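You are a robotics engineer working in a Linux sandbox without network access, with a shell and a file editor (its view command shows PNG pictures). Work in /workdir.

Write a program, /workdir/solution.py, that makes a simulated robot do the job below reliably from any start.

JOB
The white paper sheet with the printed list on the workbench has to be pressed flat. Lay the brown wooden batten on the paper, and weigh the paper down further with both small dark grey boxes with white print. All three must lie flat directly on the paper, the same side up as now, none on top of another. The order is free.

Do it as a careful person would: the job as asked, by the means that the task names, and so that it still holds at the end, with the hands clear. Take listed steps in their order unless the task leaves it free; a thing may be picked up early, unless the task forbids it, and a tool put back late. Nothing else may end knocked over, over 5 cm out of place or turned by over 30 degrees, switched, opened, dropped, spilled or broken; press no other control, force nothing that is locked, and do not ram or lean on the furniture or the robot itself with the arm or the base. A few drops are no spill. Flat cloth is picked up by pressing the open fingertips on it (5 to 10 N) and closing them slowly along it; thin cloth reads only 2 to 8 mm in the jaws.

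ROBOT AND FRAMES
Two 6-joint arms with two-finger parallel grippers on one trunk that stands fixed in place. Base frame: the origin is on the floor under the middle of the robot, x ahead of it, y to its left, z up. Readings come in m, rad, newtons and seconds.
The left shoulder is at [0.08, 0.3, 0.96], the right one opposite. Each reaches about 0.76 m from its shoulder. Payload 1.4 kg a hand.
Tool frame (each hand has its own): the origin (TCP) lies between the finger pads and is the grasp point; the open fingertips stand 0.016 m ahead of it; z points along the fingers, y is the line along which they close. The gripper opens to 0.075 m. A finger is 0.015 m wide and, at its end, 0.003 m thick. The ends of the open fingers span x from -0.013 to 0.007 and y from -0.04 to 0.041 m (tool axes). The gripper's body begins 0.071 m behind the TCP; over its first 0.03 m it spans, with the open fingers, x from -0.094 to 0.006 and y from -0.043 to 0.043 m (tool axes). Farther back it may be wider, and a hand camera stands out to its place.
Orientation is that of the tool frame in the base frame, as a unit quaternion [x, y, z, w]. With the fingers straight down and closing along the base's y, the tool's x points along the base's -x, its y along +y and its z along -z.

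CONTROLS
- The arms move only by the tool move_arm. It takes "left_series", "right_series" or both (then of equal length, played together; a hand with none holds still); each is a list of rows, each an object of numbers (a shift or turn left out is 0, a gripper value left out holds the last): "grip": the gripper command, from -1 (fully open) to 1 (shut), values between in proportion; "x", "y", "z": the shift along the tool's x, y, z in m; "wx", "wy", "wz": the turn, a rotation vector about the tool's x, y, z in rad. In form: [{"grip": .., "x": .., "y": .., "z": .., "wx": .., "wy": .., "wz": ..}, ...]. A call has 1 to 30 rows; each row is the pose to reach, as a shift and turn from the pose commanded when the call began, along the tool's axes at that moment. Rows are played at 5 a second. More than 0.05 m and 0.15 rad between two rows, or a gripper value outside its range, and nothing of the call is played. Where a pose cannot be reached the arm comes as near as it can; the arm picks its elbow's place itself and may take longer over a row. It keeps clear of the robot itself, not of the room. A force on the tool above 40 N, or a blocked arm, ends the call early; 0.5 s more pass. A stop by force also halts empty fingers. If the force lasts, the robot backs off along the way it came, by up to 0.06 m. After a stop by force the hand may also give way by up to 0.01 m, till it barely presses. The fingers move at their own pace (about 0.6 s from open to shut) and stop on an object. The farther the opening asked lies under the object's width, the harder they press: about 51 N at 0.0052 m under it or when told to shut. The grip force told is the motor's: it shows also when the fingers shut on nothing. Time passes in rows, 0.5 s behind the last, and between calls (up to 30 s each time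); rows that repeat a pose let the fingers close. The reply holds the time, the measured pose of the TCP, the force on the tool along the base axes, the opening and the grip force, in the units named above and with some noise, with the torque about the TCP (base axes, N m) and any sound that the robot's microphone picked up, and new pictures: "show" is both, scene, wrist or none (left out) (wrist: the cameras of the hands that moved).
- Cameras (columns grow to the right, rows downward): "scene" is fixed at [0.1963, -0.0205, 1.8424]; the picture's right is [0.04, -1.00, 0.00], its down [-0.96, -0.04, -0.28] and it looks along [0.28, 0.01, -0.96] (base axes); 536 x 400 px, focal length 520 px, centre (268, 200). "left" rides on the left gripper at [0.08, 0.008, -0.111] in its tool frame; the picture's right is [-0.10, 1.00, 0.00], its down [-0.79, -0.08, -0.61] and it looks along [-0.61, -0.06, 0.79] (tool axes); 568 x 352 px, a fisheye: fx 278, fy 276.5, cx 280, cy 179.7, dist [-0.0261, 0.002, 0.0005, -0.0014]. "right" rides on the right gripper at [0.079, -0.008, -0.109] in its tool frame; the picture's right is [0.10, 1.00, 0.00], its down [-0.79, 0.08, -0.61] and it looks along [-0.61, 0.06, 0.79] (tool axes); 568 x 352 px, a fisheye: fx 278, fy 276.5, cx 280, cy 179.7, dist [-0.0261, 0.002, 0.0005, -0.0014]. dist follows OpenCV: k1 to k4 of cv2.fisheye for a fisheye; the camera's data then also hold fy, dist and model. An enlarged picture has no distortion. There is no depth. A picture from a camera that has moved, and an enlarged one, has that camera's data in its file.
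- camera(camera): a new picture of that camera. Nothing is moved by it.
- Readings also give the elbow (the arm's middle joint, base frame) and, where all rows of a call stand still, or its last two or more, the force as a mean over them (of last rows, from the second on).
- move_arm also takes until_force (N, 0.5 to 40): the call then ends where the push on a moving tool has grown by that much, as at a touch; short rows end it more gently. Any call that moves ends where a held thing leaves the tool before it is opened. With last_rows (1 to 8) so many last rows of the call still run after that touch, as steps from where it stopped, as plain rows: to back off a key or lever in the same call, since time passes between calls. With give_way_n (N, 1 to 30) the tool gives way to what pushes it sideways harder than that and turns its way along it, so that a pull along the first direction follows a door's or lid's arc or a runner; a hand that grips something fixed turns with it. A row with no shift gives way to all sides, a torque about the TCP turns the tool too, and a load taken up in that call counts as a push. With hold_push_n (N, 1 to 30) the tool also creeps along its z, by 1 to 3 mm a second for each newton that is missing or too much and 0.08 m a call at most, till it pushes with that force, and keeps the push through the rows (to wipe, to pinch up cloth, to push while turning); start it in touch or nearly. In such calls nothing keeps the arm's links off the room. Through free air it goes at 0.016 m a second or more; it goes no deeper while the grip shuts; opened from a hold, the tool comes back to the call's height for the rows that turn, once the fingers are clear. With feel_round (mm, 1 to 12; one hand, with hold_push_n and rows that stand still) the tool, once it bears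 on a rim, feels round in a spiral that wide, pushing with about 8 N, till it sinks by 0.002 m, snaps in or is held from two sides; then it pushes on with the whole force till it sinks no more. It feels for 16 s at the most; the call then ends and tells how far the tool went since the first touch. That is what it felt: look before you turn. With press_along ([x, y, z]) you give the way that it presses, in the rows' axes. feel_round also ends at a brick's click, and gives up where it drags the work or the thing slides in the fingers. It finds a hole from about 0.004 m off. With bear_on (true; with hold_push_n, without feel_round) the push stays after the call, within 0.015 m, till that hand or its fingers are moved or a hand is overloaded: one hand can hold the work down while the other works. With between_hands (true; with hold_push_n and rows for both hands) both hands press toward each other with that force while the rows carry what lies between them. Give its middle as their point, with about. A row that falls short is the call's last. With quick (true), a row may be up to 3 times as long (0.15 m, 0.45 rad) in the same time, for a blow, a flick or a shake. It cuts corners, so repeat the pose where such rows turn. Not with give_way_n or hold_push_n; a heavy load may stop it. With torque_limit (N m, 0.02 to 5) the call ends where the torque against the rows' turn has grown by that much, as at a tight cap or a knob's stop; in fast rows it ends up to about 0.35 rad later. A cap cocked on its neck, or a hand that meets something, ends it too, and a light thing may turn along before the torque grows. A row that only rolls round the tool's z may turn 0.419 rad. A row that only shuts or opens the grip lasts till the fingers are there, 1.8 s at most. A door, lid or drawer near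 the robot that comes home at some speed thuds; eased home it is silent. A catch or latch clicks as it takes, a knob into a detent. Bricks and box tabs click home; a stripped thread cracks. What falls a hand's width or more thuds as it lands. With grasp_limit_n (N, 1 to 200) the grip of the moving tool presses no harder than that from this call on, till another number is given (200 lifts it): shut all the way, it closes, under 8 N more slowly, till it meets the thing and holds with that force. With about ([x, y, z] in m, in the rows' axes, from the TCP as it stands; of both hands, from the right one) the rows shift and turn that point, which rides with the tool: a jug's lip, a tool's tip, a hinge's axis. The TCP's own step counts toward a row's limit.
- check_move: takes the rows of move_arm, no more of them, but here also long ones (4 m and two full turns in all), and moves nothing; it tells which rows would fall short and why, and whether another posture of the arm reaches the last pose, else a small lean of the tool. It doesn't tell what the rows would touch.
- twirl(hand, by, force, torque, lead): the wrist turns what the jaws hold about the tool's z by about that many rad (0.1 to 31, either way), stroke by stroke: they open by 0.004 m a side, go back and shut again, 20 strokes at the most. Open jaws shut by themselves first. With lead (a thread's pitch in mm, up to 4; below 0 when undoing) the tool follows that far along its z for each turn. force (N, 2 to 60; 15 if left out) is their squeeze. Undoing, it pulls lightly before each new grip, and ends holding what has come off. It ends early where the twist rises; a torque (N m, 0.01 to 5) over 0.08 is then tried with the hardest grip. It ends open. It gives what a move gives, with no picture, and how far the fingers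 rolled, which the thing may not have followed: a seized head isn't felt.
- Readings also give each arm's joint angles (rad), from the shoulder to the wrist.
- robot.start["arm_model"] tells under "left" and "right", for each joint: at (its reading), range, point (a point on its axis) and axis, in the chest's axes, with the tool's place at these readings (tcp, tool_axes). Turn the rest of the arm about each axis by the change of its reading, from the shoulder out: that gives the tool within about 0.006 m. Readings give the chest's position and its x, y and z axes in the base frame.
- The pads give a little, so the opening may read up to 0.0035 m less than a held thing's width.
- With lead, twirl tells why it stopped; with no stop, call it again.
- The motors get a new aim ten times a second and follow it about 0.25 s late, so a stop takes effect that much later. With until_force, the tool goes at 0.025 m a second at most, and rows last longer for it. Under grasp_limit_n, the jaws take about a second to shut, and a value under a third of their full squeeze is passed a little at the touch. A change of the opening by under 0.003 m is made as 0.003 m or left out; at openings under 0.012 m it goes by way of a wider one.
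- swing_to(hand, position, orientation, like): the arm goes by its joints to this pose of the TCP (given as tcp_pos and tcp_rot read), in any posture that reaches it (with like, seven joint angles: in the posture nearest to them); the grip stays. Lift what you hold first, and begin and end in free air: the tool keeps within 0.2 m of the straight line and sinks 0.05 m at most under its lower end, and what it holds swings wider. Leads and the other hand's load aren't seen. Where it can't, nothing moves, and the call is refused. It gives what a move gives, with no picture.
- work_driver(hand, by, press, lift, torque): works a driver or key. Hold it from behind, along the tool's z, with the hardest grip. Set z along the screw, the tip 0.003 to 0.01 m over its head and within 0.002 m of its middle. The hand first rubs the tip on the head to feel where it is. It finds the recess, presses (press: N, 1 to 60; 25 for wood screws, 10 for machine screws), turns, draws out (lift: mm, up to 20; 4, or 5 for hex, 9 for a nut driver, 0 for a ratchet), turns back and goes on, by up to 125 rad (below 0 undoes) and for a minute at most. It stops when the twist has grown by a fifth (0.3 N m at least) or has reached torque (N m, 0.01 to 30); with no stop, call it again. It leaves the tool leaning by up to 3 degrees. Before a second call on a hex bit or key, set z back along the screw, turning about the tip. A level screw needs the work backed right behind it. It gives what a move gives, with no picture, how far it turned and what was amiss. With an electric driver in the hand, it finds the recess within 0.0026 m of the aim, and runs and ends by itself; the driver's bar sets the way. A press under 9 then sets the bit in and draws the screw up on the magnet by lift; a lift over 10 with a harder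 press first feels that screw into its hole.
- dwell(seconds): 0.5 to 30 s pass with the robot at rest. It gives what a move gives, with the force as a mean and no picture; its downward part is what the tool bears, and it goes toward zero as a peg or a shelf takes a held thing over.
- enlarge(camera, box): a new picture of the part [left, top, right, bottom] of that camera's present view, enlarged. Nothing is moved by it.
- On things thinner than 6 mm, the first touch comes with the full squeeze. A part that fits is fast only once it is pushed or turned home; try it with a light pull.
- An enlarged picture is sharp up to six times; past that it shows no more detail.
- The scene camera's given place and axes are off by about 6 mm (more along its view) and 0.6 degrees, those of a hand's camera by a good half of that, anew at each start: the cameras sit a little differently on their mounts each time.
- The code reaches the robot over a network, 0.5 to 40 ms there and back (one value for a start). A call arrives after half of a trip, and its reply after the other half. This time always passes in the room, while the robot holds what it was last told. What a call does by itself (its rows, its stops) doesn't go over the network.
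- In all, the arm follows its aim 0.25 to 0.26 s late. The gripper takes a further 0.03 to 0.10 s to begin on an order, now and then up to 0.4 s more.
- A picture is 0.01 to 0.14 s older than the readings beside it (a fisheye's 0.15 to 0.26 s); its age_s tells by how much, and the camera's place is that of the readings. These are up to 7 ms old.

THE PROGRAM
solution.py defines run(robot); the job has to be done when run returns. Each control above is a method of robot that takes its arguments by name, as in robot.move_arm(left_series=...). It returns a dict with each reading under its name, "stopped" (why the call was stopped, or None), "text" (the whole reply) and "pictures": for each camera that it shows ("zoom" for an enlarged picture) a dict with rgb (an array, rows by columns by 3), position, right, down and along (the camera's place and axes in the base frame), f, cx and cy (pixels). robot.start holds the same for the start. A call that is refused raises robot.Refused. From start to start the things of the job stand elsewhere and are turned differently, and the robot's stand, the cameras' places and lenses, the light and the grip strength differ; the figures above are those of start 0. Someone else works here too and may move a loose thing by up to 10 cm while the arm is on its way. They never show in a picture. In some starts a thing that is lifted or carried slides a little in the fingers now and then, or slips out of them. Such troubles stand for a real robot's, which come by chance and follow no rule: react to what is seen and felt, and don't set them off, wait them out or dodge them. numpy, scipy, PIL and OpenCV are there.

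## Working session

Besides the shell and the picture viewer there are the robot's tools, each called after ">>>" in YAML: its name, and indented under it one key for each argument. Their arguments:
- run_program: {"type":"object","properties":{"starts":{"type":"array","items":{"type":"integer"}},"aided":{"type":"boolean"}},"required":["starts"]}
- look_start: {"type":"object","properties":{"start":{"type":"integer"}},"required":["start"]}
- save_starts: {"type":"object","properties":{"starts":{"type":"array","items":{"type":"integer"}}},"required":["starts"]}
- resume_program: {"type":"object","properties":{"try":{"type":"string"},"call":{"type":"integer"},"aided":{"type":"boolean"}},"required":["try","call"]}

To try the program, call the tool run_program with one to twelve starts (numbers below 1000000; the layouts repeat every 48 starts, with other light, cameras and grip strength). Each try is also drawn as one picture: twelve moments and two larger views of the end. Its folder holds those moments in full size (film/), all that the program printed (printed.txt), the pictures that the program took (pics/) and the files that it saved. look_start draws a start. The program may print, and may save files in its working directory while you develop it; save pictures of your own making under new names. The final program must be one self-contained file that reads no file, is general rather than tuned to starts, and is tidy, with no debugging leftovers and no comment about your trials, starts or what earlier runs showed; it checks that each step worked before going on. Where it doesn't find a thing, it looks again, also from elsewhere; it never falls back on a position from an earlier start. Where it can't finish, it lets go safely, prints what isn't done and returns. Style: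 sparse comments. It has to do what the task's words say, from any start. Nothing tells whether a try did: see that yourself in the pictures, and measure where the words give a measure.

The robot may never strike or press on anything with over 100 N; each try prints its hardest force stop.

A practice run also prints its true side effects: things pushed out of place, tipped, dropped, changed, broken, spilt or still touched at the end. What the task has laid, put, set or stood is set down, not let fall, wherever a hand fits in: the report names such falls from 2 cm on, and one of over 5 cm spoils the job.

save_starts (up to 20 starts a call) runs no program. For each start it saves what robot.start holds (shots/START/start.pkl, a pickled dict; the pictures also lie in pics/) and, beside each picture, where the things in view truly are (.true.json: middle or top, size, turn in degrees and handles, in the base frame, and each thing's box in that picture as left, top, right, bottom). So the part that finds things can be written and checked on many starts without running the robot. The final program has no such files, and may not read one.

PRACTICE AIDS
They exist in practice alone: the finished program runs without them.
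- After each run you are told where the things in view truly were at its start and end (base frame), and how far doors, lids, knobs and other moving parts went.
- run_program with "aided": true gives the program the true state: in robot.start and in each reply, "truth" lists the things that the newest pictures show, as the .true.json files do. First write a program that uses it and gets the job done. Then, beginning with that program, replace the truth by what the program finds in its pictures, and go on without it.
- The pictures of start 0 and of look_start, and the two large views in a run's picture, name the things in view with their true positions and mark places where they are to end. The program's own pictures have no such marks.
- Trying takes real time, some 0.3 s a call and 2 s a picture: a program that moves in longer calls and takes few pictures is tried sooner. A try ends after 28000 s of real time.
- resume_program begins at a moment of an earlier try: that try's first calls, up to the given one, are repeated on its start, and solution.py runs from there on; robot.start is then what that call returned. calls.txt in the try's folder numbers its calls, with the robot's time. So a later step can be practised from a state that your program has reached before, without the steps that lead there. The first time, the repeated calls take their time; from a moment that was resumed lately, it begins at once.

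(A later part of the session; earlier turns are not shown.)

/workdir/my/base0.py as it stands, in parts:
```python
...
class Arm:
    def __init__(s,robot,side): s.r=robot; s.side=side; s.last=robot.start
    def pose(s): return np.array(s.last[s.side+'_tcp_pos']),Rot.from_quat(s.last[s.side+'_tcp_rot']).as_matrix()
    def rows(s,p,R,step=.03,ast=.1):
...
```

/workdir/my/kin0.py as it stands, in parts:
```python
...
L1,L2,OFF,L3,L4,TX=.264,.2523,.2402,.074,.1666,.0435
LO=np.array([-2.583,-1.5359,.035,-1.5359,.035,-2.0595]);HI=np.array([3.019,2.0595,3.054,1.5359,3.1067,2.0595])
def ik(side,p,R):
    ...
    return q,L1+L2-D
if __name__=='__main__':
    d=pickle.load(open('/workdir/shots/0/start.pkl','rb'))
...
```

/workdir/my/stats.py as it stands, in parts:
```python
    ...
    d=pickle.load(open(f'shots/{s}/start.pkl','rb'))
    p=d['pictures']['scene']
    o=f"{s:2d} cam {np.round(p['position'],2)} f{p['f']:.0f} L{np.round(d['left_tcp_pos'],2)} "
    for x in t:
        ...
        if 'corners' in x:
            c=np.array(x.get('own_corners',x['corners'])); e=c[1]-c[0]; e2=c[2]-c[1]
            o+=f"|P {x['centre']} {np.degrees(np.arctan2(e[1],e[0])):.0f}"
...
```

View /workdir/my/t.png

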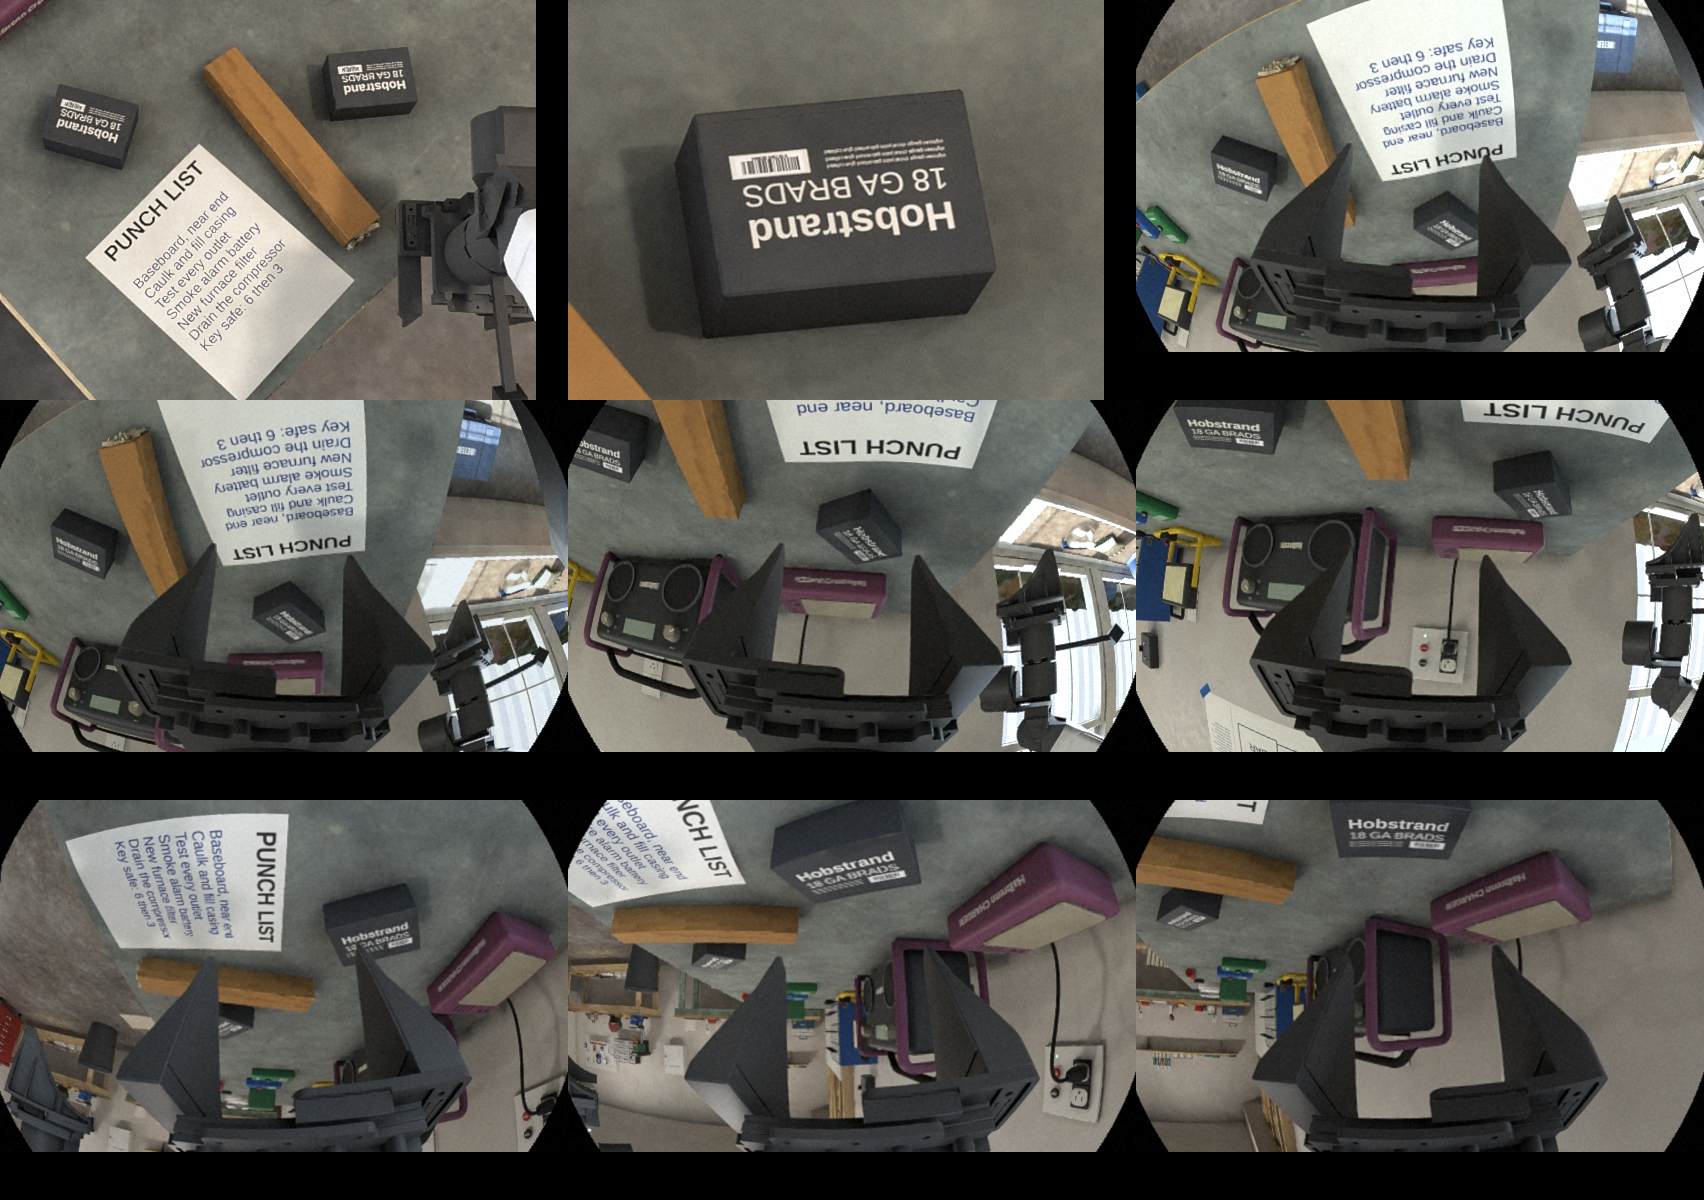

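```bash
cd /workdir/my; cat > vis0.py <<'E'
import numpy as np, cv2, pickle
from scipy.spatial.transform import Rotation as Rot
from scipy.ndimage import map_coordinates
def rv(w): return Rot.from_rotvec(w).as_matrix()
class View:
    def __init__(s,pic):
        s.pic=pic; s.rgb=pic['rgb']; s.pos=np.array(pic['position'],float)
        u,_,vt=np.linalg.svd(np.stack([pic['right'],pic['down'],pic['along']],1)); s.R=u@vt
        s.f=np.array([pic['f'],pic.get('fy',pic['f'])]); s.c=np.array([pic['cx'],pic['cy']])-.5; s.k=pic.get('dist')
        L=np.log(cv2.GaussianBlur(s.rgb.astype(np.float32),(0,0),.8)+8)
        s.maps={'paper':L.mean(2),'box':-L.mean(2),'batten':L[...,0]-L[...,2]}
    def px(s,c):
        if s.k is None: return c[...,:2]/c[...,2:]*s.f+s.c
        r=np.hypot(c[...,0],c[...,1])+1e-12; t=np.arctan2(r,c[...,2]); t=np.minimum(t,1.4); u=t*t
        d=t*(1+u*(s.k[0]+u*(s.k[1]+u*(s.k[2]+u*s.k[3]))))
        return c[...,:2]*(d/r)[...,None]*s.f+s.c
    def project(s,P): return s.px((P-s.pos)@s.R)
SIZE={'paper':(.2,.16,.001),'batten':(.22,.038,.03),'box':(.08,.058,.034)}
def truth_things(tr):
    o=[]
    for t in tr:
        if t['name']=='punch list':
            c=np.array(t['own_corners']); e=c[2]-c[1]+c[3]-c[0]; o.append(('paper',np.r_[c.mean(0)[:2],.8805],rv([0,0,np.arctan2(e[1],e[0])])))
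        elif t['name'] in('rough batten','one-inch brad box'): o.append((t['name'].split()[-1],np.array(t['centre']),rv([0,0,np.radians(t['yaw'])])))
    return o
def outline(th,eye,step=.004):
    kind,c,R=th; h=np.array(SIZE[kind])/2; e=(eye-c)@R; P=[];T=[]
    for a in range(3):
        if h[a]<.002: continue
        b,d=(a+1)%3,(a+2)%3
        for sb in(-1,1):
            for sd in(-1,1):
                if (sb*e[b]>h[b])==(sd*e[d]>h[d]): continue
                L=h[a]-.003; n=int(2*L/step)+1
                p=np.zeros((n,3)); p[:,a]=np.linspace(-L,L,n); p[:,b]=sb*h[b]; p[:,d]=sd*h[d]
                t=np.eye(3)[a]; t=t*np.sign(np.cross(p[0]-e,t)@p[0])
                P.append(p); T.append(np.tile(t,(n,1)))
    return np.vstack(P)@R.T+c,np.vstack(T)@R.T
def hidden(P,eye,th,grow=.002):
    kind,c,R=th; h=np.array(SIZE[kind])/2+grow; e=(eye-c)@R; d=(P-eye)@R+1e-12
    a,b=(-h-e)/d,(h-e)/d; t0=np.minimum(a,b).max(1); t1=np.maximum(a,b).min(1)
    return (t0<t1)&(t0<1)&(t1>0)
def grip_mask(shape):
    m=np.zeros(shape,np.uint8)
    cv2.fillPoly(m,[np.array([(218,132),(228,150),(226,245),(330,245),(335,140),(352,135),(460,260),(460,352),(105,352),(105,255)])],1)
    yy,xx=np.mgrid[:shape[0],:shape[1]]; m[np.hypot(xx-284,yy-176)>278]=1
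    m[:3]=m[-3:]=1
    return m
def localise(v,things,pivot,sig=(.012,.06),draw=None):
    mask=grip_mask(v.rgb.shape[:2]); pos0,R0=v.pos.copy(),v.R.copy(); x=np.zeros(6)
    def cam(x): r=rv(x[3:]); return pivot+x[:3]+r@(pos0-pivot),r@R0
    def setup(x):
        v.pos,v.R=cam(x); P=[];T=[];K=[]
        for i,th in enumerate(things):
            p,t=outline(th,v.pos); ok=np.ones(len(p),bool)
            for j,o in enumerate(things):
                if j!=i and o[0]!='paper': ok&=~hidden(p,v.pos,o)
            P.append(p[ok]);T.append(t[ok]);K+=[th[0]]*ok.sum()
        P,T,K=np.vstack(P),np.vstack(T),np.array(K); u=v.project(P); t=v.project(P+1e-4*T)-u; ln=np.linalg.norm(t,axis=1); t/=ln[:,None]
        n=np.stack([t[:,1],-t[:,0]],1)*-1
        J=[]
        for k in range(6):
            d=np.zeros(6); d[k]=1e-5; p,R=cam(x+d); J.append((v.px((P-p)@R)-u)/1e-5)
        return u,n,np.stack(J,-1),K,np.minimum(1,ln*40/3)
    def free(u):
        i=np.rint(u).astype(int); ok=(i[...,0]>=0)&(i[...,0]<mask.shape[1])&(i[...,1]>=0)&(i[...,1]<mask.shape[0])
        return ok&(mask[i[...,1].clip(0,mask.shape[0]-1),i[...,0].clip(0,mask.shape[1]-1)]==0)
    S=np.repeat(sig,3); rng=np.random.default_rng(0)
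    for blur,sc,N in((6,1,6000),(3,.3,3000)):
        u,n,J,K,w=setup(x); D=rng.normal(size=(N,6))*S*sc; D[0]=0; U=u+np.einsum('pik,nk->npi',J,D); score=np.zeros(N)
        for k in set(K):
            m=cv2.GaussianBlur(v.maps[k],(0,0),blur*.6); s_=K==k; Uk=U[:,s_]
            g=cv2.remap(m,(Uk-n[s_]*blur).astype(np.float32),None,1)-cv2.remap(m,(Uk+n[s_]*blur).astype(np.float32),None,1)
            score+=(np.tanh(g/.5)*free(Uk)*w[s_]).sum(1)
        x=x+D[np.argmax(score-.5*(((x+D)/S)**2).sum(1))]
    for rad in(10,7,5,4,3,3):
        u,n,J,K,w=setup(x); off=np.arange(-rad-1,rad+1.1,.5); U=(u[:,None]+n[:,None]*off[:,None]).astype(np.float32); prof=np.zeros(U.shape[:2])
        for k in set(K): prof[K==k]=cv2.remap(np.exp(v.maps[k]*(-1 if k=='box' else 1)*.5),U[K==k],None,1)*(-1 if k=='box' else 1)
        g=(prof[:,:-4]-prof[:,4:])/np.abs(prof).mean(1,keepdims=True)*2; o=off[2:-2]; i=(g*np.exp(-.5*(o/rad)**2)).argmax(1); ar=np.arange(len(i)); ii=i.clip(1,len(o)-2)
        a,b,c=g[ar,ii-1],g[ar,ii],g[ar,ii+1]; r=o[ii]+.25*np.clip((a-c)/(a-2*b+c-1e-9),-2,2)
        ok=free(u)&(i==ii)&(b>.08); A=np.einsum('pi,pik->pk',n,J); d=np.zeros(6)
        for it in range(6):
            e=r-A@d; W=ok*w/(1+(e/max(.7,rad*.25))**2)**2/4
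            H=A.T@(A*W[:,None])+np.diag(S**-2.); d=np.linalg.solve(H,A.T@(W*r)-x/S**2)
        x=x+d
    v.pos,v.R=cam(x); e=r-A@d; inl=ok&(abs(e)<1.2)
    if draw is not None:
        for p,g_,f in zip(u+n*(A@d)[:,None],inl,free(u)):
            if f: cv2.circle(draw,tuple(np.rint(p*16).astype(int)),12,(0,255,0) if g_ else (0,0,255),-1,16,4)
    return x,inl.sum(),free(u).sum(),np.sqrt(np.diag(np.linalg.inv(H)))
if __name__=='__main__':
    import sys
    LOG=pickle.load(open(sys.argv[1],'rb')); things=truth_things(LOG[0][2]['truth']); ims=[]
    np.set_printoptions(suppress=True,linewidth=200)
    for tag,side,r in LOG:
        if tag!='look': continue
        v=View(r['pictures'][side]); im=np.ascontiguousarray(v.rgb[...,::-1])
        x,a,b,sd=localise(v,things,np.array(r[side+'_tcp_pos']),draw=im); ims.append(im)
        print(side[0],np.round(r[side+'_joint angles'],2),np.round(x[:3]*1000,1),np.round(np.degrees(x[3:]),1),a,b,np.round(sd[:3]*1000,1),np.round(np.degrees(sd[3:]),1))
    ims=ims[2:8]+ims[11:17]
    cv2.imwrite('t.png',np.vstack([np.hstack(ims[i:i+3]) for i in range(0,12,3)]))
E
time python3 vis0.py ../runs/004_start0/log.pkl
```

```text
r [0.05 0.44 0.   1.16 1.53 1.57 0.  ] [-6.9 -4.3  5.7] [ 0.4 -1.2  0. ] 220 234 [1.6 1.  1.3] [0.3 0.3 0.3]
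r [0.1  0.44 0.   1.16 1.53 1.56 0.  ] [-6.7 -4.8  7.2] [ 0.5 -1.2  0. ] 236 244 [1.4 0.9 1.2] [0.3 0.3 0.2]/workdir/my/vis0.py:79: RuntimeWarning: invalid value encountered in divide
  g=(prof[:,:-4]-prof[:,4:])/np.abs(prof).mean(1,keepdims=True)*2; o=off[2:-2]; i=(g*np.exp(-.5*(o/rad)**2)).argmax(1); ar=np.arange(len(i)); ii=i.clip(1,len(o)-2)
Traceback (most recent call last):
  File "/workdir/my/vis0.py", line 98, in <module>
    x,a,b,sd=localise(v,things,np.array(r[side+'_tcp_pos']),draw=im); ims.append(im)
             ~~~~~~~~^^^^^^^^^^^^^^^^^^^^^^^^^^^^^^^^^^^^^^^^^^^^^^^
  File "/workdir/my/vis0.py", line 77, in localise
    u,n,J,K,w=setup(x); off=np.arange(-rad-1,rad+1.1,.5); U=(u[:,None]+n[:,None]*off[:,None]).astype(np.float32); prof=np.zeros(U.shape[:2])
              ~~~~~^^^
  File "/workdir/my/vis0.py", line 55, in setup
    p,t=outline(th,v.pos); ok=np.ones(len(p),bool)
        ~~~~~~~^^^^^^^^^^
  File "/workdir/my/vis0.py", line 38, in outline
    return np.vstack(P)@R.T+c,np.vstack(T)@R.T
           ~~~~~~~~~^^^
ValueError: need at least one array to concatenate

real	0m1.737s
user	0m1.519s
sys	0m0.342s
```

```bash
cd /workdir; sed -i 's|/np.abs(prof).mean(1,keepdims=True)\*2|/(np.abs(prof).mean(1,keepdims=True)+1e-6)*2|' my/vis0.py
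cat > my/base1.py <<'E'
import numpy as np, pickle, sys
sys.path.insert(0,'/workdir/my')
from kin0 import *
np.set_printoptions(suppress=True,linewidth=200)
LOG=[]
def toolR(yaw,t,roll=0):
    h=np.array([np.cos(yaw),np.sin(yaw),0]); up=np.array([0,0,1.])
    z=h*np.sin(t)-up*np.cos(t); x=-h*np.cos(t)-up*np.sin(t)
    return np.stack([x,np.cross(z,x),z],-1)@Rot.from_rotvec([0,0,roll]).as_matrix()
def fk(side,q):
    s=1 if side=='left' else -1
    Ry=lambda a:Rot.from_rotvec([0,a,0]).as_matrix(); Rz=lambda a:Rot.from_rotvec([0,0,a]).as_matrix(); Rx=lambda a:Rot.from_rotvec([a,0,0]).as_matrix()
    B=Rz(-s*q[0]); ez=np.array([0,0,1.]); pit=q[1]+q[2]+q[3]
    W=np.array([.06,.3*s,.96])+B@([.02,0,0]+L1*Ry(q[1])@ez+L2*Ry(q[1]+q[2]-OFF)@ez+L3*Ry(pit)@ez)
    R=B@Ry(pit)@Rx(-s*(q[4]-np.pi/2))@Rz(-s*q[5])
    return W+R@[TX,0,L4],R
def reach(side,p,R,m=.005,jm=.03):
    q,mm=ik(side,np.asarray(p),R); return mm>m and (q>LO+jm).all() and (q<HI-jm).all()
class Arm:
    def __init__(s,robot,side): s.r=robot; s.side=side; s.last=robot.start; s.cp,s.cR=s.pose()
    def pose(s): return np.array(s.last[s.side+'_tcp_pos']),Rot.from_quat(s.last[s.side+'_tcp_rot']).as_matrix()
    def q(s): return np.delete(s.last[s.side+'_joint angles'],2)
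    def swing(s,p,R):
        s.last=s.r.swing_to(hand=s.side,position=list(map(float,p)),orientation=Rot.from_matrix(R).as_quat().tolist()); s.cp,s.cR=np.array(p),R; s.show('swing')
    def show(s,tag):
        p1,R1=s.pose(); r=s.last; qc=ik(s.side,s.cp,s.cR)[0]
        print(tag,'t',r['time_s'],'err',np.round((p1-s.cp)*1000,1),'dq',np.round(np.degrees(s.q()-qc),1),'F',r[s.side+'_contact_force'],r[s.side+'_grip_width'],r['stopped'])
    def play(s,poses,tag='',grip=None,**k):
        rows=[dict(zip(('x','y','z','wx','wy','wz'),map(float,np.r_[s.cR.T@(p-s.cp),Rot.from_matrix(s.cR.T@R).as_rotvec()]))) for p,R in poses]
        if grip is not None:
            for r in rows: r['grip']=grip
        s.last=s.r.move_arm(**{s.side+'_series':rows},**k); s.cp,s.cR=poses[-1]; LOG.append((tag,s.side,dict(s.last,cmd=(s.cp,s.cR)))); s.show(tag); return s.last
    def joint(s,p,R,tag='',**k):
        q0=ik(s.side,s.cp,s.cR)[0]; q1=ik(s.side,p,R)[0]; n=int(min(27,max(2,np.abs(q1-q0).max()/.07,np.linalg.norm(p-s.cp)/.025)))
        return s.play([fk(s.side,q0+(q1-q0)*(i+1)/n) for i in range(n)]+[(p,R)]*2,tag,**k)
    def line(s,p,R=None,tag='',step=.01,hold=1,**k):
        R=s.cR if R is None else R; w=Rot.from_matrix(s.cR.T@R).as_rotvec(); n=int(min(28,max(1,np.ceil(np.linalg.norm(p-s.cp)/step),np.ceil(np.linalg.norm(w)/.08))))
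        return s.play([(s.cp+(p-s.cp)*(i+1)/n,s.cR@Rot.from_rotvec(w*(i+1)/n).as_matrix()) for i in range(n)]+[(p,R)]*hold,tag,**k)
def dump(): pickle.dump(LOG,open('log.pkl','wb'))
E
cat my/base1.py > solution.py; cat >> solution.py <<'E'
def run(robot):
    LOG.append(('start','',robot.start)); rng=np.random.default_rng(1)
    P=[t for t in robot.start['truth'] if t['name']=='punch list'][0]['centre']
    for side in('right','left'):
        a=Arm(robot,side); p,R=a.pose(); s=1 if side=='left' else -1
        a.line(p+[0,0,.1],tag='up',step=.03)
        home=(np.array([.33,.3*s,1.02]),toolR(0,.15)); a.swing(*home)
        n=0
        while n<16:
            p=np.array([P[0]+rng.uniform(-.08,.17),P[1]+rng.uniform(-.12,.12),rng.uniform(.98,1.04)])
            R=toolR(np.arctan2(p[1]-.3*s,p[0]-.06)+rng.uniform(-.9,.9),rng.uniform(-.1,.6))
            if not reach(side,p,R): continue
            n+=1; a.joint(p,R,'look',show='wrist')
        for dz in(-.004,-.004,-.004,.004,.004,.004,.004,.004):
            a.line(a.cp+[0,0,dz],tag='step')
        a.joint(*home,'home')
    dump()
E
cd my; python3 -c "
from base1 import *
for side in('left','right'):
    q=np.array([.3,.7,1.2,.6,1.2,.5]); print(ik(side,*fk(side,q))[0]-q)"
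```

```text
[ 0. -0.  0. -0.  0. -0.]
[ 0. -0.  0. -0.  0. -0.]
```

>>> run_program:
  starts: [0,2]
  aided: true

```text
start 0: the program ran to its end; ended at 112 s after 54 calls; force stops 0; side effects: none; picture: runs/005_start0/film.png
truly, at the start (base frame, m): rough batten middle [0.559, -0.149, 0.895], turned -141.0 degrees; punch list middle [0.437, -0.086, 0.881], its own corners [[0.311, -0.109, 0.88], [0.432, -0.214, 0.88], [0.563, -0.063, 0.88], [0.442, 0.042, 0.88]], 100% lying open; one-inch brad box middle [0.626, -0.228, 0.897], turned 98.0 degrees; one-inch brad box middle [0.569, 0.043, 0.897], turned 76.0 degrees; battery charger middle [0.735, 0.156, 0.904], turned -45.0 degrees
truly, at the end (base frame, m): rough batten middle [0.559, -0.149, 0.895], turned -141.0 degrees; punch list middle [0.437, -0.086, 0.881], its own corners [[0.311, -0.109, 0.88], [0.432, -0.214, 0.88], [0.563, -0.063, 0.88], [0.442, 0.042, 0.88]], 100% lying open; one-inch brad box middle [0.626, -0.228, 0.897], turned 98.0 degrees; one-inch brad box middle [0.569, 0.043, 0.897], turned 76.0 degrees; battery charger middle [0.735, 0.156, 0.904], turned -45.0 degrees
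truly, parts that move: radio volume knob turns from 0 (shut) to 240 (open) degrees: 0 at the start, 0 to 0 on the way, 0 at the end; radio tuning knob turns from 0 (shut) to 240 (open) degrees: 60 at the start, 60 to 60 on the way, 60 at the end
 0.0749 None
look t 66.1 err [ 1.1 -0.8  3.4] dq [-0.1  0.7 -2.   1.1 -0.3 -0.5] F [-4.2, 4.4, -3.0] 0.0749 None
look t 67.5 err [ 0.8 -0.9 -2.6] dq [ 0.1  0.9 -0.6  0.3  0.3  0.4] F [4.5, -3.7, 2.7] 0.0749 None
look t 69.4 err [-4.   2.2  3.8] dq [ 0.2 -0.9  0.7  0.3  0.5  0.3] F [-6.2, 3.7, -1.9] 0.0749 None
look t 70.8 err [-0.3 -0.9 -6.4] dq [ 0.2  1.  -0.6  0.4  0.3  0.2] F [5.0, -4.4, 2.2] 0.0749 None
look t 73.1 err [ 3.3 -0.6 -3.9] dq [-0.5  0.9 -0.5 -0.4 -0.6 -0.6] F [2.5, -3.6, 1.8] 0.0749 None
look t 77.3 err [ 1.2  0.  -4. ] dq [ 0.1  0.8 -0.3  0.   0.3  0.3] F [3.2, -2.8, 2.1] 0.0749 None
look t 79.4 err [-1.2  2.4  2.2] dq [-0.1 -0.8  0.8 -0.3 -0.  -0.3] F [-4.9, 2.9, -2.6] 0.0749 None
look t 81.2 err [1.4 2.8 2.6] dq [-0.2 -0.4  0.1 -0.1  0.2  0.1] F [-3.4, 4.3, -3.2] 0.0749 None
look t 82.7 err [ 1.5  0.5 -0.3] dq [-0.3  0.2 -0.3 -0.  -0.5 -0.5] F [2.7, -1.7, 1.9] 0.0749 None
look t 86.1 err [-0.7 -1.9 -4.4] dq [-0.   0.9 -0.4  0.2 -0.5 -0.6] F [1.8, -1.8, 1.0] 0.0749 None
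look t 88.0 err [-1.1  0.1  3.7] dq [ 0.1 -0.8  0.6 -0.5  0.  -0.4] F [-3.9, 3.1, -2.7] 0.0749 None
look t 89.4 err [-4.2 -0.7  3.7] dq [ 0.2 -0.8  0.5  0.3 -0.2  0.4] F [-4.6, 4.4, -2.0] 0.0749 None
look t 93.2 err [ 0.6 -1.5 -6. ] dq [ 0.2  1.  -0.3 -0.3  0.2  0.2] F [-0.4, -0.2, -0.7] 0.0749 None
look t 95.2 err [0.6 1.7 2.6] dq [-0.2  0.1 -0.7  0.5 -0.4 -0.5] F [-2.0, 1.7, -0.9] 0.0749 None
look t 98.3 err [-0.1 -0.5  2.6] dq [ 0.2 -0.4  0.1 -0.4  0.5  0.6] F [-5.7, 2.7, -3.7] 0.0749 None
look t 101.2 err [ 0.9  0.5 -6.3] dq [-0.3  0.9 -0.3  0.2 -0.6 -0.4] F [4.2, -3.6, 2.1] 0.0749 None
step t 102.2 err [ 0.7  0.3 -6.1] dq [-0.3  1.1 -0.5  0.3 -0.6 -0.4] F [5.2, -3.9, 2.1] 0.0749 None
step t 103.1 err [ 0.8  0.6 -5.3] dq [-0.2  0.8 -0.4  0.2 -0.3 -0.2] F [9.7, -6.4, 3.7] 0.0749 None
step t 104.1 err [ 1.1  0.4 -5.1] dq [-0.2  0.8 -0.3  0.2 -0.2 -0.2] F [5.7, -3.2, 1.9] 0.0749 None
step t 105.0 err [ 0.6  0.8 -9.1] dq [-0.2  0.6  0.9 -0.7 -0.2 -0.2] F [0.3, 0.2, -2.4] 0.0749 None
step t 105.9 err [ 1.5  0.4 -4.1] dq [-0.2  0.3  0.3 -0.6 -0.2 -0.2] F [-1.4, 0.9, -2.2] 0.0749 None
step t 106.9 err [ 1.   0.5 -1.9] dq [-0.2  0.1  0.3 -0.5 -0.2 -0.2] F [-1.7, 1.7, -2.4] 0.0749 None
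step t 107.8 err [0.8 0.5 0.4] dq [-0.2 -0.2  0.4 -0.5 -0.2 -0.2] F [-2.4, 2.6, -3.2] 0.0749 None
step t 108.7 err [0.  1.2 1. ] dq [-0.2 -0.6  0.8 -0.8 -0.2 -0.2] F [-3.8, 2.9, -2.5] 0.0749 None
home t 112.1 err [ 1.2 -1.3 -1.6] dq [ 0.2  0.7 -0.3 -0.1 -0.1 -0.1] F [3.7, -0.2, 1.6] 0.0749 None

start 2: the program ran to its end; ended at 116 s after 54 calls; force stops 0; side effects: none; picture: runs/005_start2/film.png
truly, at the start (base frame, m): rough batten middle [0.626, -0.013, 0.895], turned -143.0 degrees; punch list middle [0.402, 0.02, 0.881], its own corners [[0.276, -0.003, 0.88], [0.396, -0.108, 0.88], [0.528, 0.043, 0.88], [0.407, 0.148, 0.88]], 100% lying open; one-inch brad box middle [0.665, -0.204, 0.897], turned -127.0 degrees; one-inch brad box middle [0.526, 0.25, 0.897], turned -177.0 degrees; battery charger middle [0.7, 0.262, 0.904], turned -45.0 degrees
truly, at the end (base frame, m): rough batten middle [0.626, -0.013, 0.895], turned -143.0 degrees; punch list middle [0.402, 0.02, 0.881], its own corners [[0.276, -0.003, 0.88], [0.396, -0.108, 0.88], [0.528, 0.043, 0.88], [0.407, 0.148, 0.88]], 100% lying open; one-inch brad box middle [0.665, -0.204, 0.897], turned -127.0 degrees; one-inch brad box middle [0.526, 0.25, 0.897], turned -177.0 degrees; battery charger middle [0.7, 0.262, 0.904], turned -45.0 degrees
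truly, parts that move: radio volume knob turns from 0 (shut) to 240 (open) degrees: 0 at the start, 0 to 0 on the way, 0 at the end; radio tuning knob turns from 0 (shut) to 240 (open) degrees: 60 at the start, 60 to 60 on the way, 60 at the end; radio aerial turns from 0 (shut) to 90 (open) degrees: -0 at the start, -0 to -0 on the way, -0 at the end; outlet reset button slides from 0 (shut) to 3 (open) mm: -0 at the start, -0 to -0 on the way, -0 at the end; outlet test button slides from 0 (shut) to 3 (open) mm: -0 at the start, -0 to -0 on the way, -0 at the end
0749 None
look t 60.3 err [-1.5  4.7  2.1] dq [-0.3 -0.2 -0.2  0.8  0.3  0. ] F [-4.9, 2.3, -2.4] 0.0749 None
look t 65.5 err [-1.1  0.9  1.4] dq [-0.1 -1.   1.4 -1.  -0.3 -0.4] F [-2.1, 2.1, -0.8] 0.0749 None
look t 67.8 err [-0.5 -1.4  4.1] dq [-0.   0.4 -1.7  1.  -0.4  0.3] F [-4.0, 1.9, -1.0] 0.0749 None
look t 71.6 err [ 2.1  1.9 -3.7] dq [-0.2  0.7 -0.2  0.   0.2  0.3] F [4.3, -2.4, 1.6] 0.0749 None
look t 74.0 err [0.1 0.3 3. ] dq [ 0.1 -0.4  0.1 -0.3  0.3  0. ] F [-5.0, 1.5, -2.5] 0.0749 None
look t 75.7 err [-0.5 -2.5 -4.3] dq [ 0.2  1.1 -0.6  0.3 -0.3 -0.3] F [5.3, -3.4, 1.8] 0.0749 None
look t 78.9 err [-1.1  1.   1.7] dq [-0.2 -0.4  0.3 -0.1 -0.4 -0.4] F [-4.2, 4.0, -3.8] 0.0749 None
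look t 83.2 err [ 1.  -0.4 -3.4] dq [ 0.1  1.1 -0.7  0.4  0.2  0.2] F [4.1, -3.5, 2.7] 0.0749 None
look t 87.2 err [ 0.3 -2.2  4.2] dq [ 0.1 -0.3 -0.5 -0.1 -0.4 -0.1] F [0.3, 0.0, 1.5] 0.0749 None
look t 89.9 err [-2.  -1.3  3.1] dq [ 0.1 -0.2 -0.3  0.3 -0.2  0.3] F [-6.1, 2.5, -3.4] 0.0749 None
look t 93.1 err [ 1.6  1.9 -4.2] dq [-0.2  0.7 -0.1 -0.1  0.3  0.1] F [4.7, -0.8, 1.2] 0.0749 None
look t 96.8 err [0.5 2.  3.2] dq [-0.1 -0.7  0.6 -0.4  0.4  0.3] F [-4.1, 4.2, -3.2] 0.0749 None
look t 99.4 err [ 0.1 -0.9 -3.8] dq [-0.   1.1 -1.   0.7 -0.4 -0.5] F [5.1, -2.4, 2.0] 0.0749 None
look t 100.8 err [-0.8  1.4  1.9] dq [-0.  -0.2  0.   0.   0.4  0.2] F [-3.0, 2.8, -2.5] 0.0749 None
look t 103.1 err [-0.7 -2.  -3.3] dq [ 0.2  1.  -0.9  0.9 -0.2 -0.2] F [4.5, -3.3, 1.8] 0.0749 None
look t 105.9 err [-0.8  0.6  2.3] dq [-0.  -0.5  0.4 -0.3 -0.1 -0. ] F [-4.3, 4.2, -2.9] 0.0749 None
step t 106.8 err [0.3 0.1 5.2] dq [-0.2 -0.2 -0.8  0.3 -0.1 -0. ] F [0.8, 0.6, 1.6] 0.0749 None
step t 107.8 err [ 0.4 -0.1  2.3] dq [-0.2  0.1 -0.5  0.2 -0.1 -0. ] F [-0.3, -0.6, 0.9] 0.0749 None
step t 108.7 err [-0.2  0.4 -0.1] dq [-0.2  0.3 -0.3  0.3 -0.1 -0. ] F [0.8, -0.6, 1.1] 0.0749 None
step t 109.7 err [-1.   1.3 -3.6] dq [-0.2 -0.   0.9 -0.4 -0.1 -0. ] F [-2.5, 1.9, -2.4] 0.0749 None
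step t 110.6 err [-1.   1.2 -1.5] dq [-0.2 -0.2  0.8 -0.5 -0.1 -0. ] F [-2.3, 2.4, -2.9] 0.0749 None
step t 111.6 err [-0.5  0.9  0.8] dq [-0.2 -0.5  0.7 -0.5 -0.1 -0. ] F [-2.9, 3.4, -2.3] 0.0749 None
step t 112.5 err [-0.5  1.4  2.8] dq [-0.2 -0.4  0.2 -0.1 -0.1 -0. ] F [-5.4, 3.8, -1.6] 0.0749 None
step t 113.5 err [-0.3  1.3  2.6] dq [-0.3 -0.4  0.   0.  -0.1 -0. ] F [-4.8, 3.6, -2.8] 0.0749 None
home t 116.2 err [ 0.8 -0.1 -1.4] dq [ 0.3  0.7 -0.4  0.1  0.6  0.5] F [3.7, 0.1, 2.5] 0.0749 None
```

```bash
cd /workdir/my; sed -i "s|^        print(tag,'t'|        print(file=open('dbg.txt','a'),*(tag,'t'|; s|r\[s.side+'_grip_width'\],r\['stopped'\])|r[s.side+'_grip_width'],r['stopped']))|" base1.py; python3 vis0.py ../runs/005_start2/log.pkl | cut -c1-100
```

```text
r [ 0.51  0.68  0.    0.74  1.43  1.42 -0.48] [ 0.2 -0.5  0.3] [0.7 0.5 0.3] 320 352 [0.8 0.5 0.5] [
r [ 0.51  0.2   0.    1.47  1.03  1.38 -0.4 ] [-0.9  1.2  0.8] [0.5 0.5 0.8] 389 424 [0.7 0.6 0.7] [
r [ 0.56  0.26  0.    1.42  0.99  1.25 -0.54] [-0.1 -0.8  0.4] [0.7 0.6 0.5] 350 361 [0.9 0.7 0.7] [
r [0.81 0.6  0.   0.8  1.42 1.61 0.13] [ 0.  -0.5 -2.5] [0.4 1.  0.4] 330 368 [1.  1.2 0.9] [0.2 0.3
r [ 0.87  0.5   0.    1.02  1.21  1.27 -0.58] [ 2.3 -1.5  0.2] [0.6 1.5 0.6] 146 156 [2.6 2.3 2.5] [
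r [0.57 0.44 0.   1.15 1.16 1.66 0.21] [-2.2 -0.6 -1.1] [0.8 0.7 0.9] 378 398 [0.7 0.8 0.6] [0.2 0.2
r [ 0.56  0.31  0.    1.42  1.09  1.4  -0.46] [-0.7  1.5  0.2] [0.6 0.7 0.7] 342 376 [0.6 0.5 0.7] [
r [ 0.78  0.54  0.    1.01  1.37  1.5  -0.3 ] [ 0.   0.8 -1.8] [0.5 0.9 0.4] 297 313 [0.8 0.8 0.7] [
r [ 0.75  0.75  0.    0.54  1.45  1.36 -0.48] [-0.9  0.7 -1.3] [0.6 0.9 0.8] 230 235 [1.3 1.4 1. ] [
r [0.84 0.58 0.   1.01 1.35 1.72 0.64] [ 0.6 -2.3 -2.5] [0.5 1.6 0.2] 204 223 [0.5 0.7 1. ] [0.3 0.3
r [0.55 0.79 0.   0.63 1.29 1.8  0.48] [-2.  -1.5 -1.5] [0.9 0.7 0.8] 299 325 [0.7 0.6 0.8] [0.2 0.3
r [0.78 0.4  0.   1.18 1.07 1.88 0.52] [ 0.  -1.8 -2.4] [0.2 1.3 0.7] 356 392 [0.8 1.1 0.8] [0.2 0.3
r [ 0.61  0.69  0.    0.72  1.23  1.48 -0.17] [-1.1  0.6 -0.9] [0.4 0.7 0.9] 277 305 [1.1 1.  0.5] [
r [ 0.46  0.73  0.    0.76  1.36  1.48 -0.3 ] [-0.5 -0.4 -0.2] [1.1 0.4 0.5] 276 310 [0.6 0.5 0.4] [
r [ 0.72  0.49  0.    1.14  1.14  1.13 -0.82] [ 1.9  0.1 -0.6] [0.9 1.3 0.4] 179 184 [2.  1.1 0.7] [
r [ 0.67  0.46  0.    1.24  1.13  1.41 -0.43] [-0.6  1.8 -0.7] [0.5 0.8 0.8] 305 320 [0.6 0.6 0.5] [
l [ 0.38  0.41  0.    1.25  1.19  1.2  -0.88] [-1.9  3.  -5.1] [3.  0.7 2.5] 218 264 [0.6 0.5 1.1] [
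l [0.79 0.65 0.   0.86 1.47 1.68 0.64] [ 3.6  4.2 -3.4] [ 2.6 -0.1  2.1] 257 286 [0.7 0.7 1. ] [0.2 
l [0.48 0.87 0.   0.55 1.31 1.83 0.54] [-0.7 -0.4 -4. ] [1.9 0.2 2.3] 229 312 [0.5 0.6 0.4] [0.1 0.3
l [ 0.68  0.44  0.    1.23  1.25  1.47 -0.44] [ 1.   5.5 -5.6] [ 2.6 -0.7  2.1] 192 232 [0.6 0.9 0.9
l [ 0.6   0.71  0.    0.72  1.31  1.35 -0.51] [-2.6  1.6 -5.5] [ 2.6 -0.   2.4] 213 266 [0.8 0.9 0.6
l [ 0.59  0.57  0.    1.05  1.27  1.49 -0.26] [-1.4  1.4 -4.7] [ 2.8 -0.2  1.8] 199 243 [0.5 0.6 0.5
l [0.75 0.59 0.   0.93 1.32 1.75 0.52] [ 1.6  4.1 -4.4] [ 2.1 -0.6  2.3] 243 299 [0.6 1.  0.7] [0.2 
l [ 0.69  0.36  0.    1.27  1.21  1.32 -0.66] [-1.1  3.4 -6.4] [ 2.8 -0.5  2.1] 246 330 [0.7 0.9 0.7
l [0.51 0.36 0.   1.32 1.33 1.61 0.43] [ 0.3  2.4 -3.7] [2.7 0.  1.7] 191 193 [1.1 0.9 0.8] [0.2 0.5
l [0.39 0.7  0.   0.69 1.38 1.72 0.37] [-2.1 -0.8 -3.4] [2.2 0.2 2.3] 268 326 [0.8 0.9 0.5] [0.2 0.3
l [0.5  0.26 0.   1.52 0.94 1.63 0.11] [ 1.   3.4 -5.6] [1.9 0.2 2.6] 257 326 [0.5 0.5 0.5] [0.2 0.2
l [ 0.72  0.78  0.    0.55  1.44  1.45 -0.31] [-0.6  4.5 -6.2] [ 2.3 -0.6  2.6] 170 233 [0.8 1.7 0.9
l [ 0.46  0.55  0.    1.09  1.25  1.53 -0.14] [-0.4  1.3 -5.4] [2.5 0.7 1.9] 244 281 [0.5 0.5 0.5] [
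l [ 0.6   0.55  0.    1.    1.22  1.52 -0.15] [-0.3  2.5 -5.2] [ 2.5 -0.1  2.5] 266 326 [0.6 0.9 0.5
l [0.48 0.23 0.   1.53 0.84 1.57 0.  ] [-0.9  1.6 -6.4] [1.5 0.5 2.3] 217 290 [0.6 0.8 0.5] [0.2 0.2
l [0.59 0.52 0.   1.02 1.46 1.64 0.49] [ 2.6  4.4 -4. ] [2.5 0.2 1.9] 230 254 [0.8 0.9 0.6] [0.2 0.3
```

View /workdir/my/t.png

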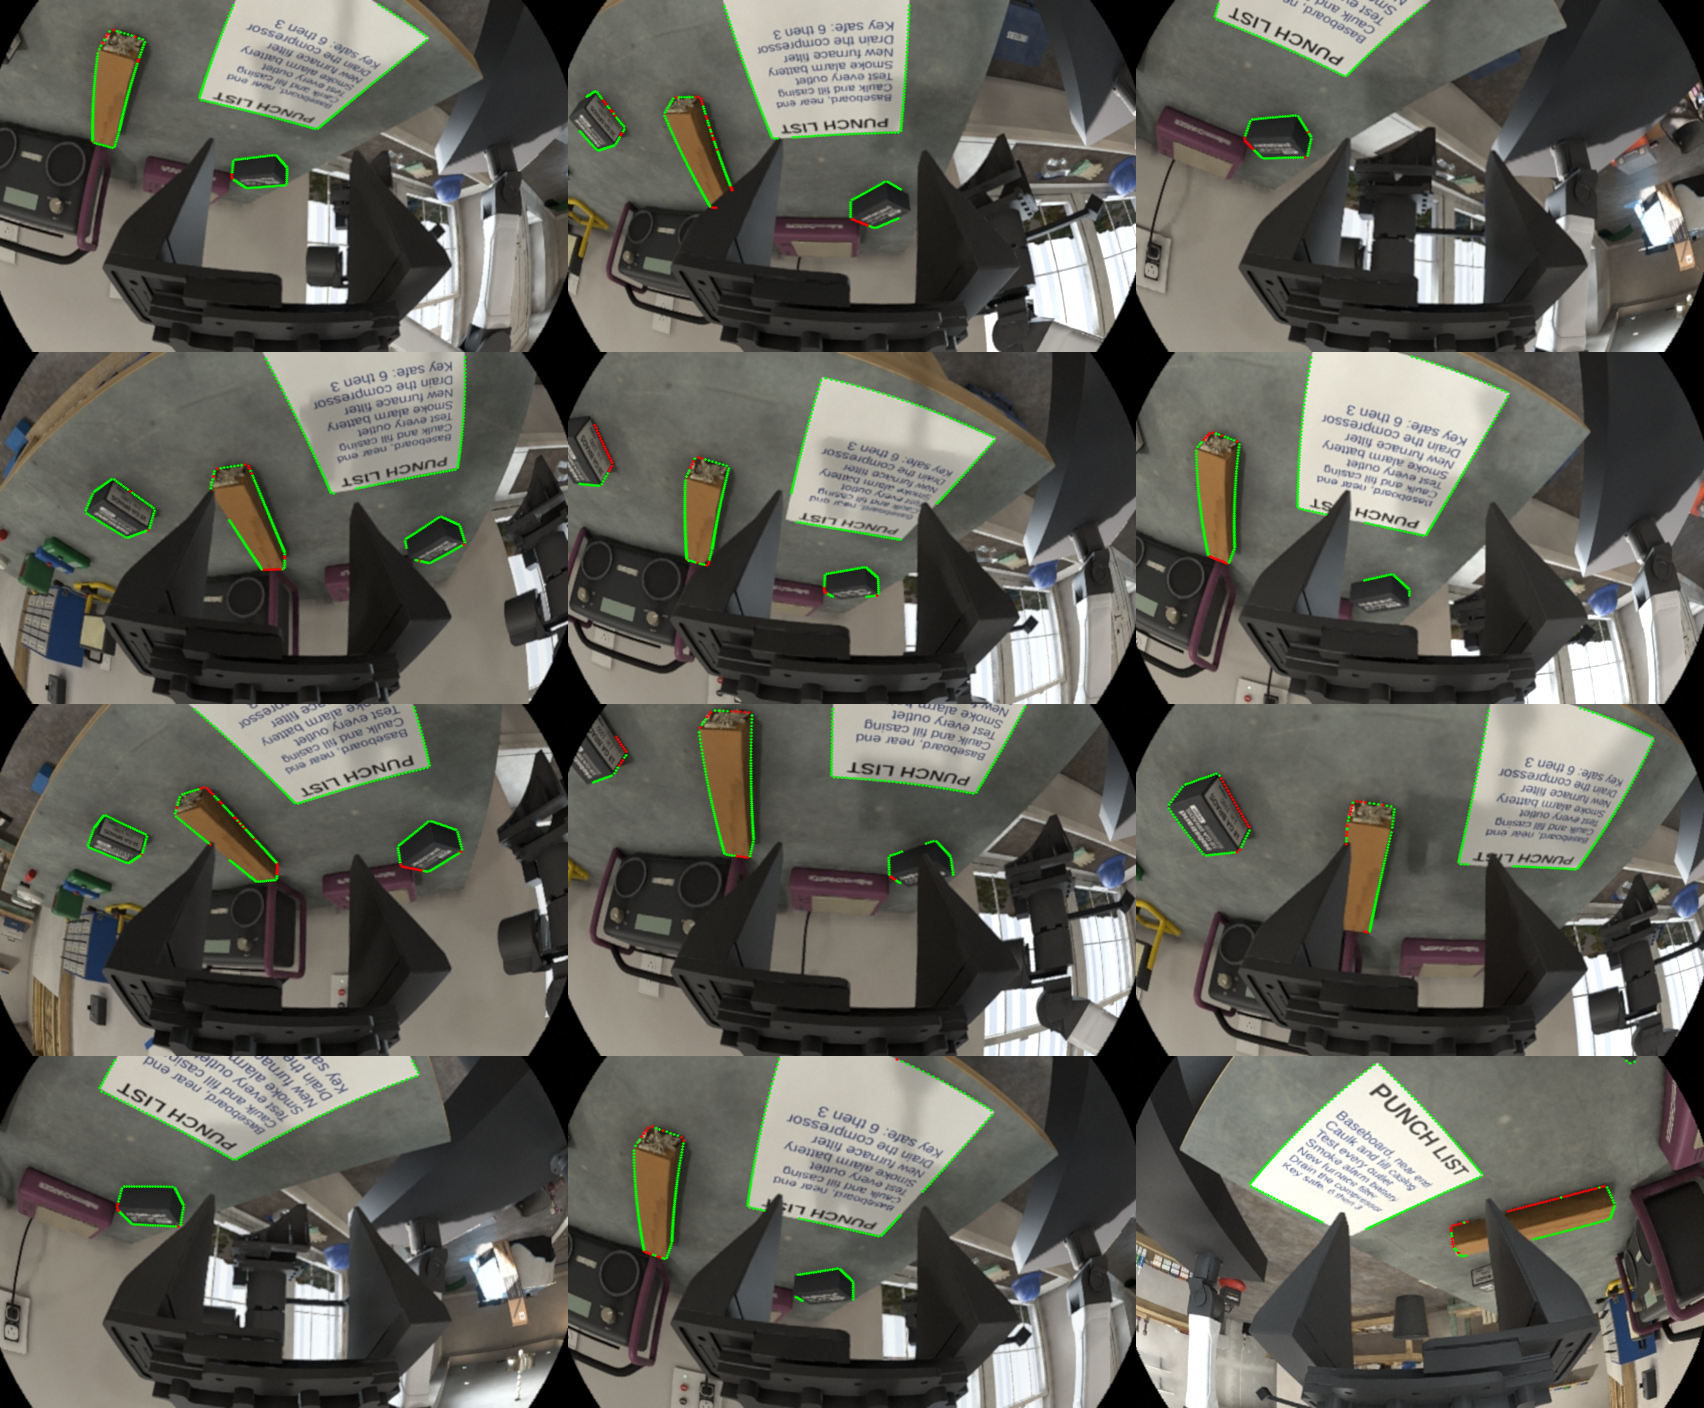

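```bash
cd /workdir; cat >> my/base1.py <<'E'
import vis0
def say(*a): print(*a,file=open('dbg.txt','a'))
def tr(r): return vis0.truth_things(r['truth'])
def brief(r): return [(t['name'][-3:],t['centre'],t.get('yaw'),t.get('tilt')) for t in r['truth'] if t['name'][-3:] in('box','ten')]
def locate(a,things):
    a.line(a.cp,tag='look',show='wrist'); r=a.last
    v=vis0.View(r['pictures'][a.side]); x,n,m,sd=vis0.localise(v,things,a.pose()[0]); say('  loc',np.round(x[:3]*1000,1),np.round(np.degrees(x[3:]),1),n,m,np.round(sd[:3]*1000,1)); return x
def corr(x,p,R): return p-x[:3],vis0.rv(-x[3:])@R
E
cat my/base1.py > solution.py; cat >> solution.py <<'E'
def run(robot):
    LOG.append(('start','',robot.start)); things=tr(robot.start)
    side='right'; a=Arm(robot,side); p,R=a.pose(); s=-1
    a.line(p+[0,0,.1],tag='up',step=.03); home=(np.array([.33,.3*s,1.02]),toolR(0,.15)); a.swing(*home)
    box=min([t for t in things if t[0]=='box'],key=lambda t:t[1][1]); c=box[1]
    yaw=np.arctan2(c[1]+.3,c[0]-.06); t=np.radians(33); R=toolR(yaw,t); tip=c+[0,0,.017]
    def tcp(tip,R): return tip-R@[.005,0,.016]
    a.joint(tcp(tip,R)-R[:,2]*.07,R,'hover',grip=-.1); x=locate(a,things)
    a.line(*corr(x,tcp(tip+[0,0,.02],R),R),tag='near'); x=locate(a,things)
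    for dz in(.01,.004,0,-.004,-.008,-.012):
        a.line(*corr(x,tcp(tip+[0,0,dz],R),R),tag=f'press{dz}',step=.004)
    x=locate(a,things)
    for k in range(1,5):
        d=np.array([-.015,.003,0])*k; Rk=toolR(yaw-.15*k,t-.05*k)
        r=a.line(*corr(x,tcp(tip+d+[0,0,-.012],Rk),Rk),tag='drag',step=.004,show='both'); say(brief(r))
    r=a.line(a.cp+[0,0,.05],tag='off',show='both'); say(brief(r)); things=tr(r)
    # batten, tilted grasp
    bat=[t for t in things if t[0]=='batten'][0]; c=bat[1]; ax=bat[2][:,0]; ax=ax*np.sign(ax[0]); yaw=np.arctan2(ax[1],ax[0]); R=toolR(yaw,np.radians(25))
    a.joint(c+[0,0,.09]-ax*.03,R,'hover',grip=-1); x=locate(a,things)
    a.line(*corr(x,c+[0,0,.045],R),tag='near'); x=locate(a,things)
    a.line(*corr(x,c+[0,0,.008],R),tag='down',step=.006); x=locate(a,things)
    r=a.line(a.cp,tag='close',grip=1,hold=6,grasp_limit_n=20,show='both'); say(brief(r),r['text'])
    r=a.line(a.cp+[0,0,.04],tag='lift',step=.005,show='both'); say(brief(r))
    r=a.line(a.cp+[0,0,-.06],tag='lower',step=.004,until_force=6,show='both'); say(brief(r),r['text'])
    a.cp,a.cR=a.pose()
    r=a.line(a.cp,tag='open',grip=-1,hold=4,show='both'); say(brief(r))
    r=a.line(a.cp+[0,0,.08],tag='lift',step=.01,show='both'); say(brief(r)); things=tr(r)
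    box=min([t for t in things if t[0]=='box'],key=lambda t:t[1][1]); c=box[1]; ax=box[2][:,0]; ax=ax*np.sign(ax[0]); yaw=np.arctan2(ax[1],ax[0]); R=toolR(yaw,np.radians(35))
    say('reach',reach(side,c,R))
    if reach(side,c,R):
        a.joint(c+[0,0,.07]-ax*.04,R,'hover',grip=-1); x=locate(a,things)
        a.line(*corr(x,c+[0,0,.04]-ax*.02,R),tag='near'); x=locate(a,things)
        a.line(*corr(x,c+[0,0,.006],R),tag='down',step=.006); x=locate(a,things)
        r=a.line(a.cp,tag='close',grip=1,hold=6,grasp_limit_n=200,show='both'); say(brief(r),r['right_grip_force'])
        r=a.line(a.cp+[0,0,.04],tag='lift',step=.005,show='both'); say(brief(r))
        r=a.line(a.cp+[0,0,-.048],tag='lower',step=.004,show='both'); say(brief(r))
        r=a.line(a.cp,tag='open',grip=-1,hold=4,show='both'); say(brief(r))
        r=a.line(a.cp+[0,0,.06],tag='lift',step=.01,show='both'); say(brief(r))
    dump()
E
```

```text
(no output)
```

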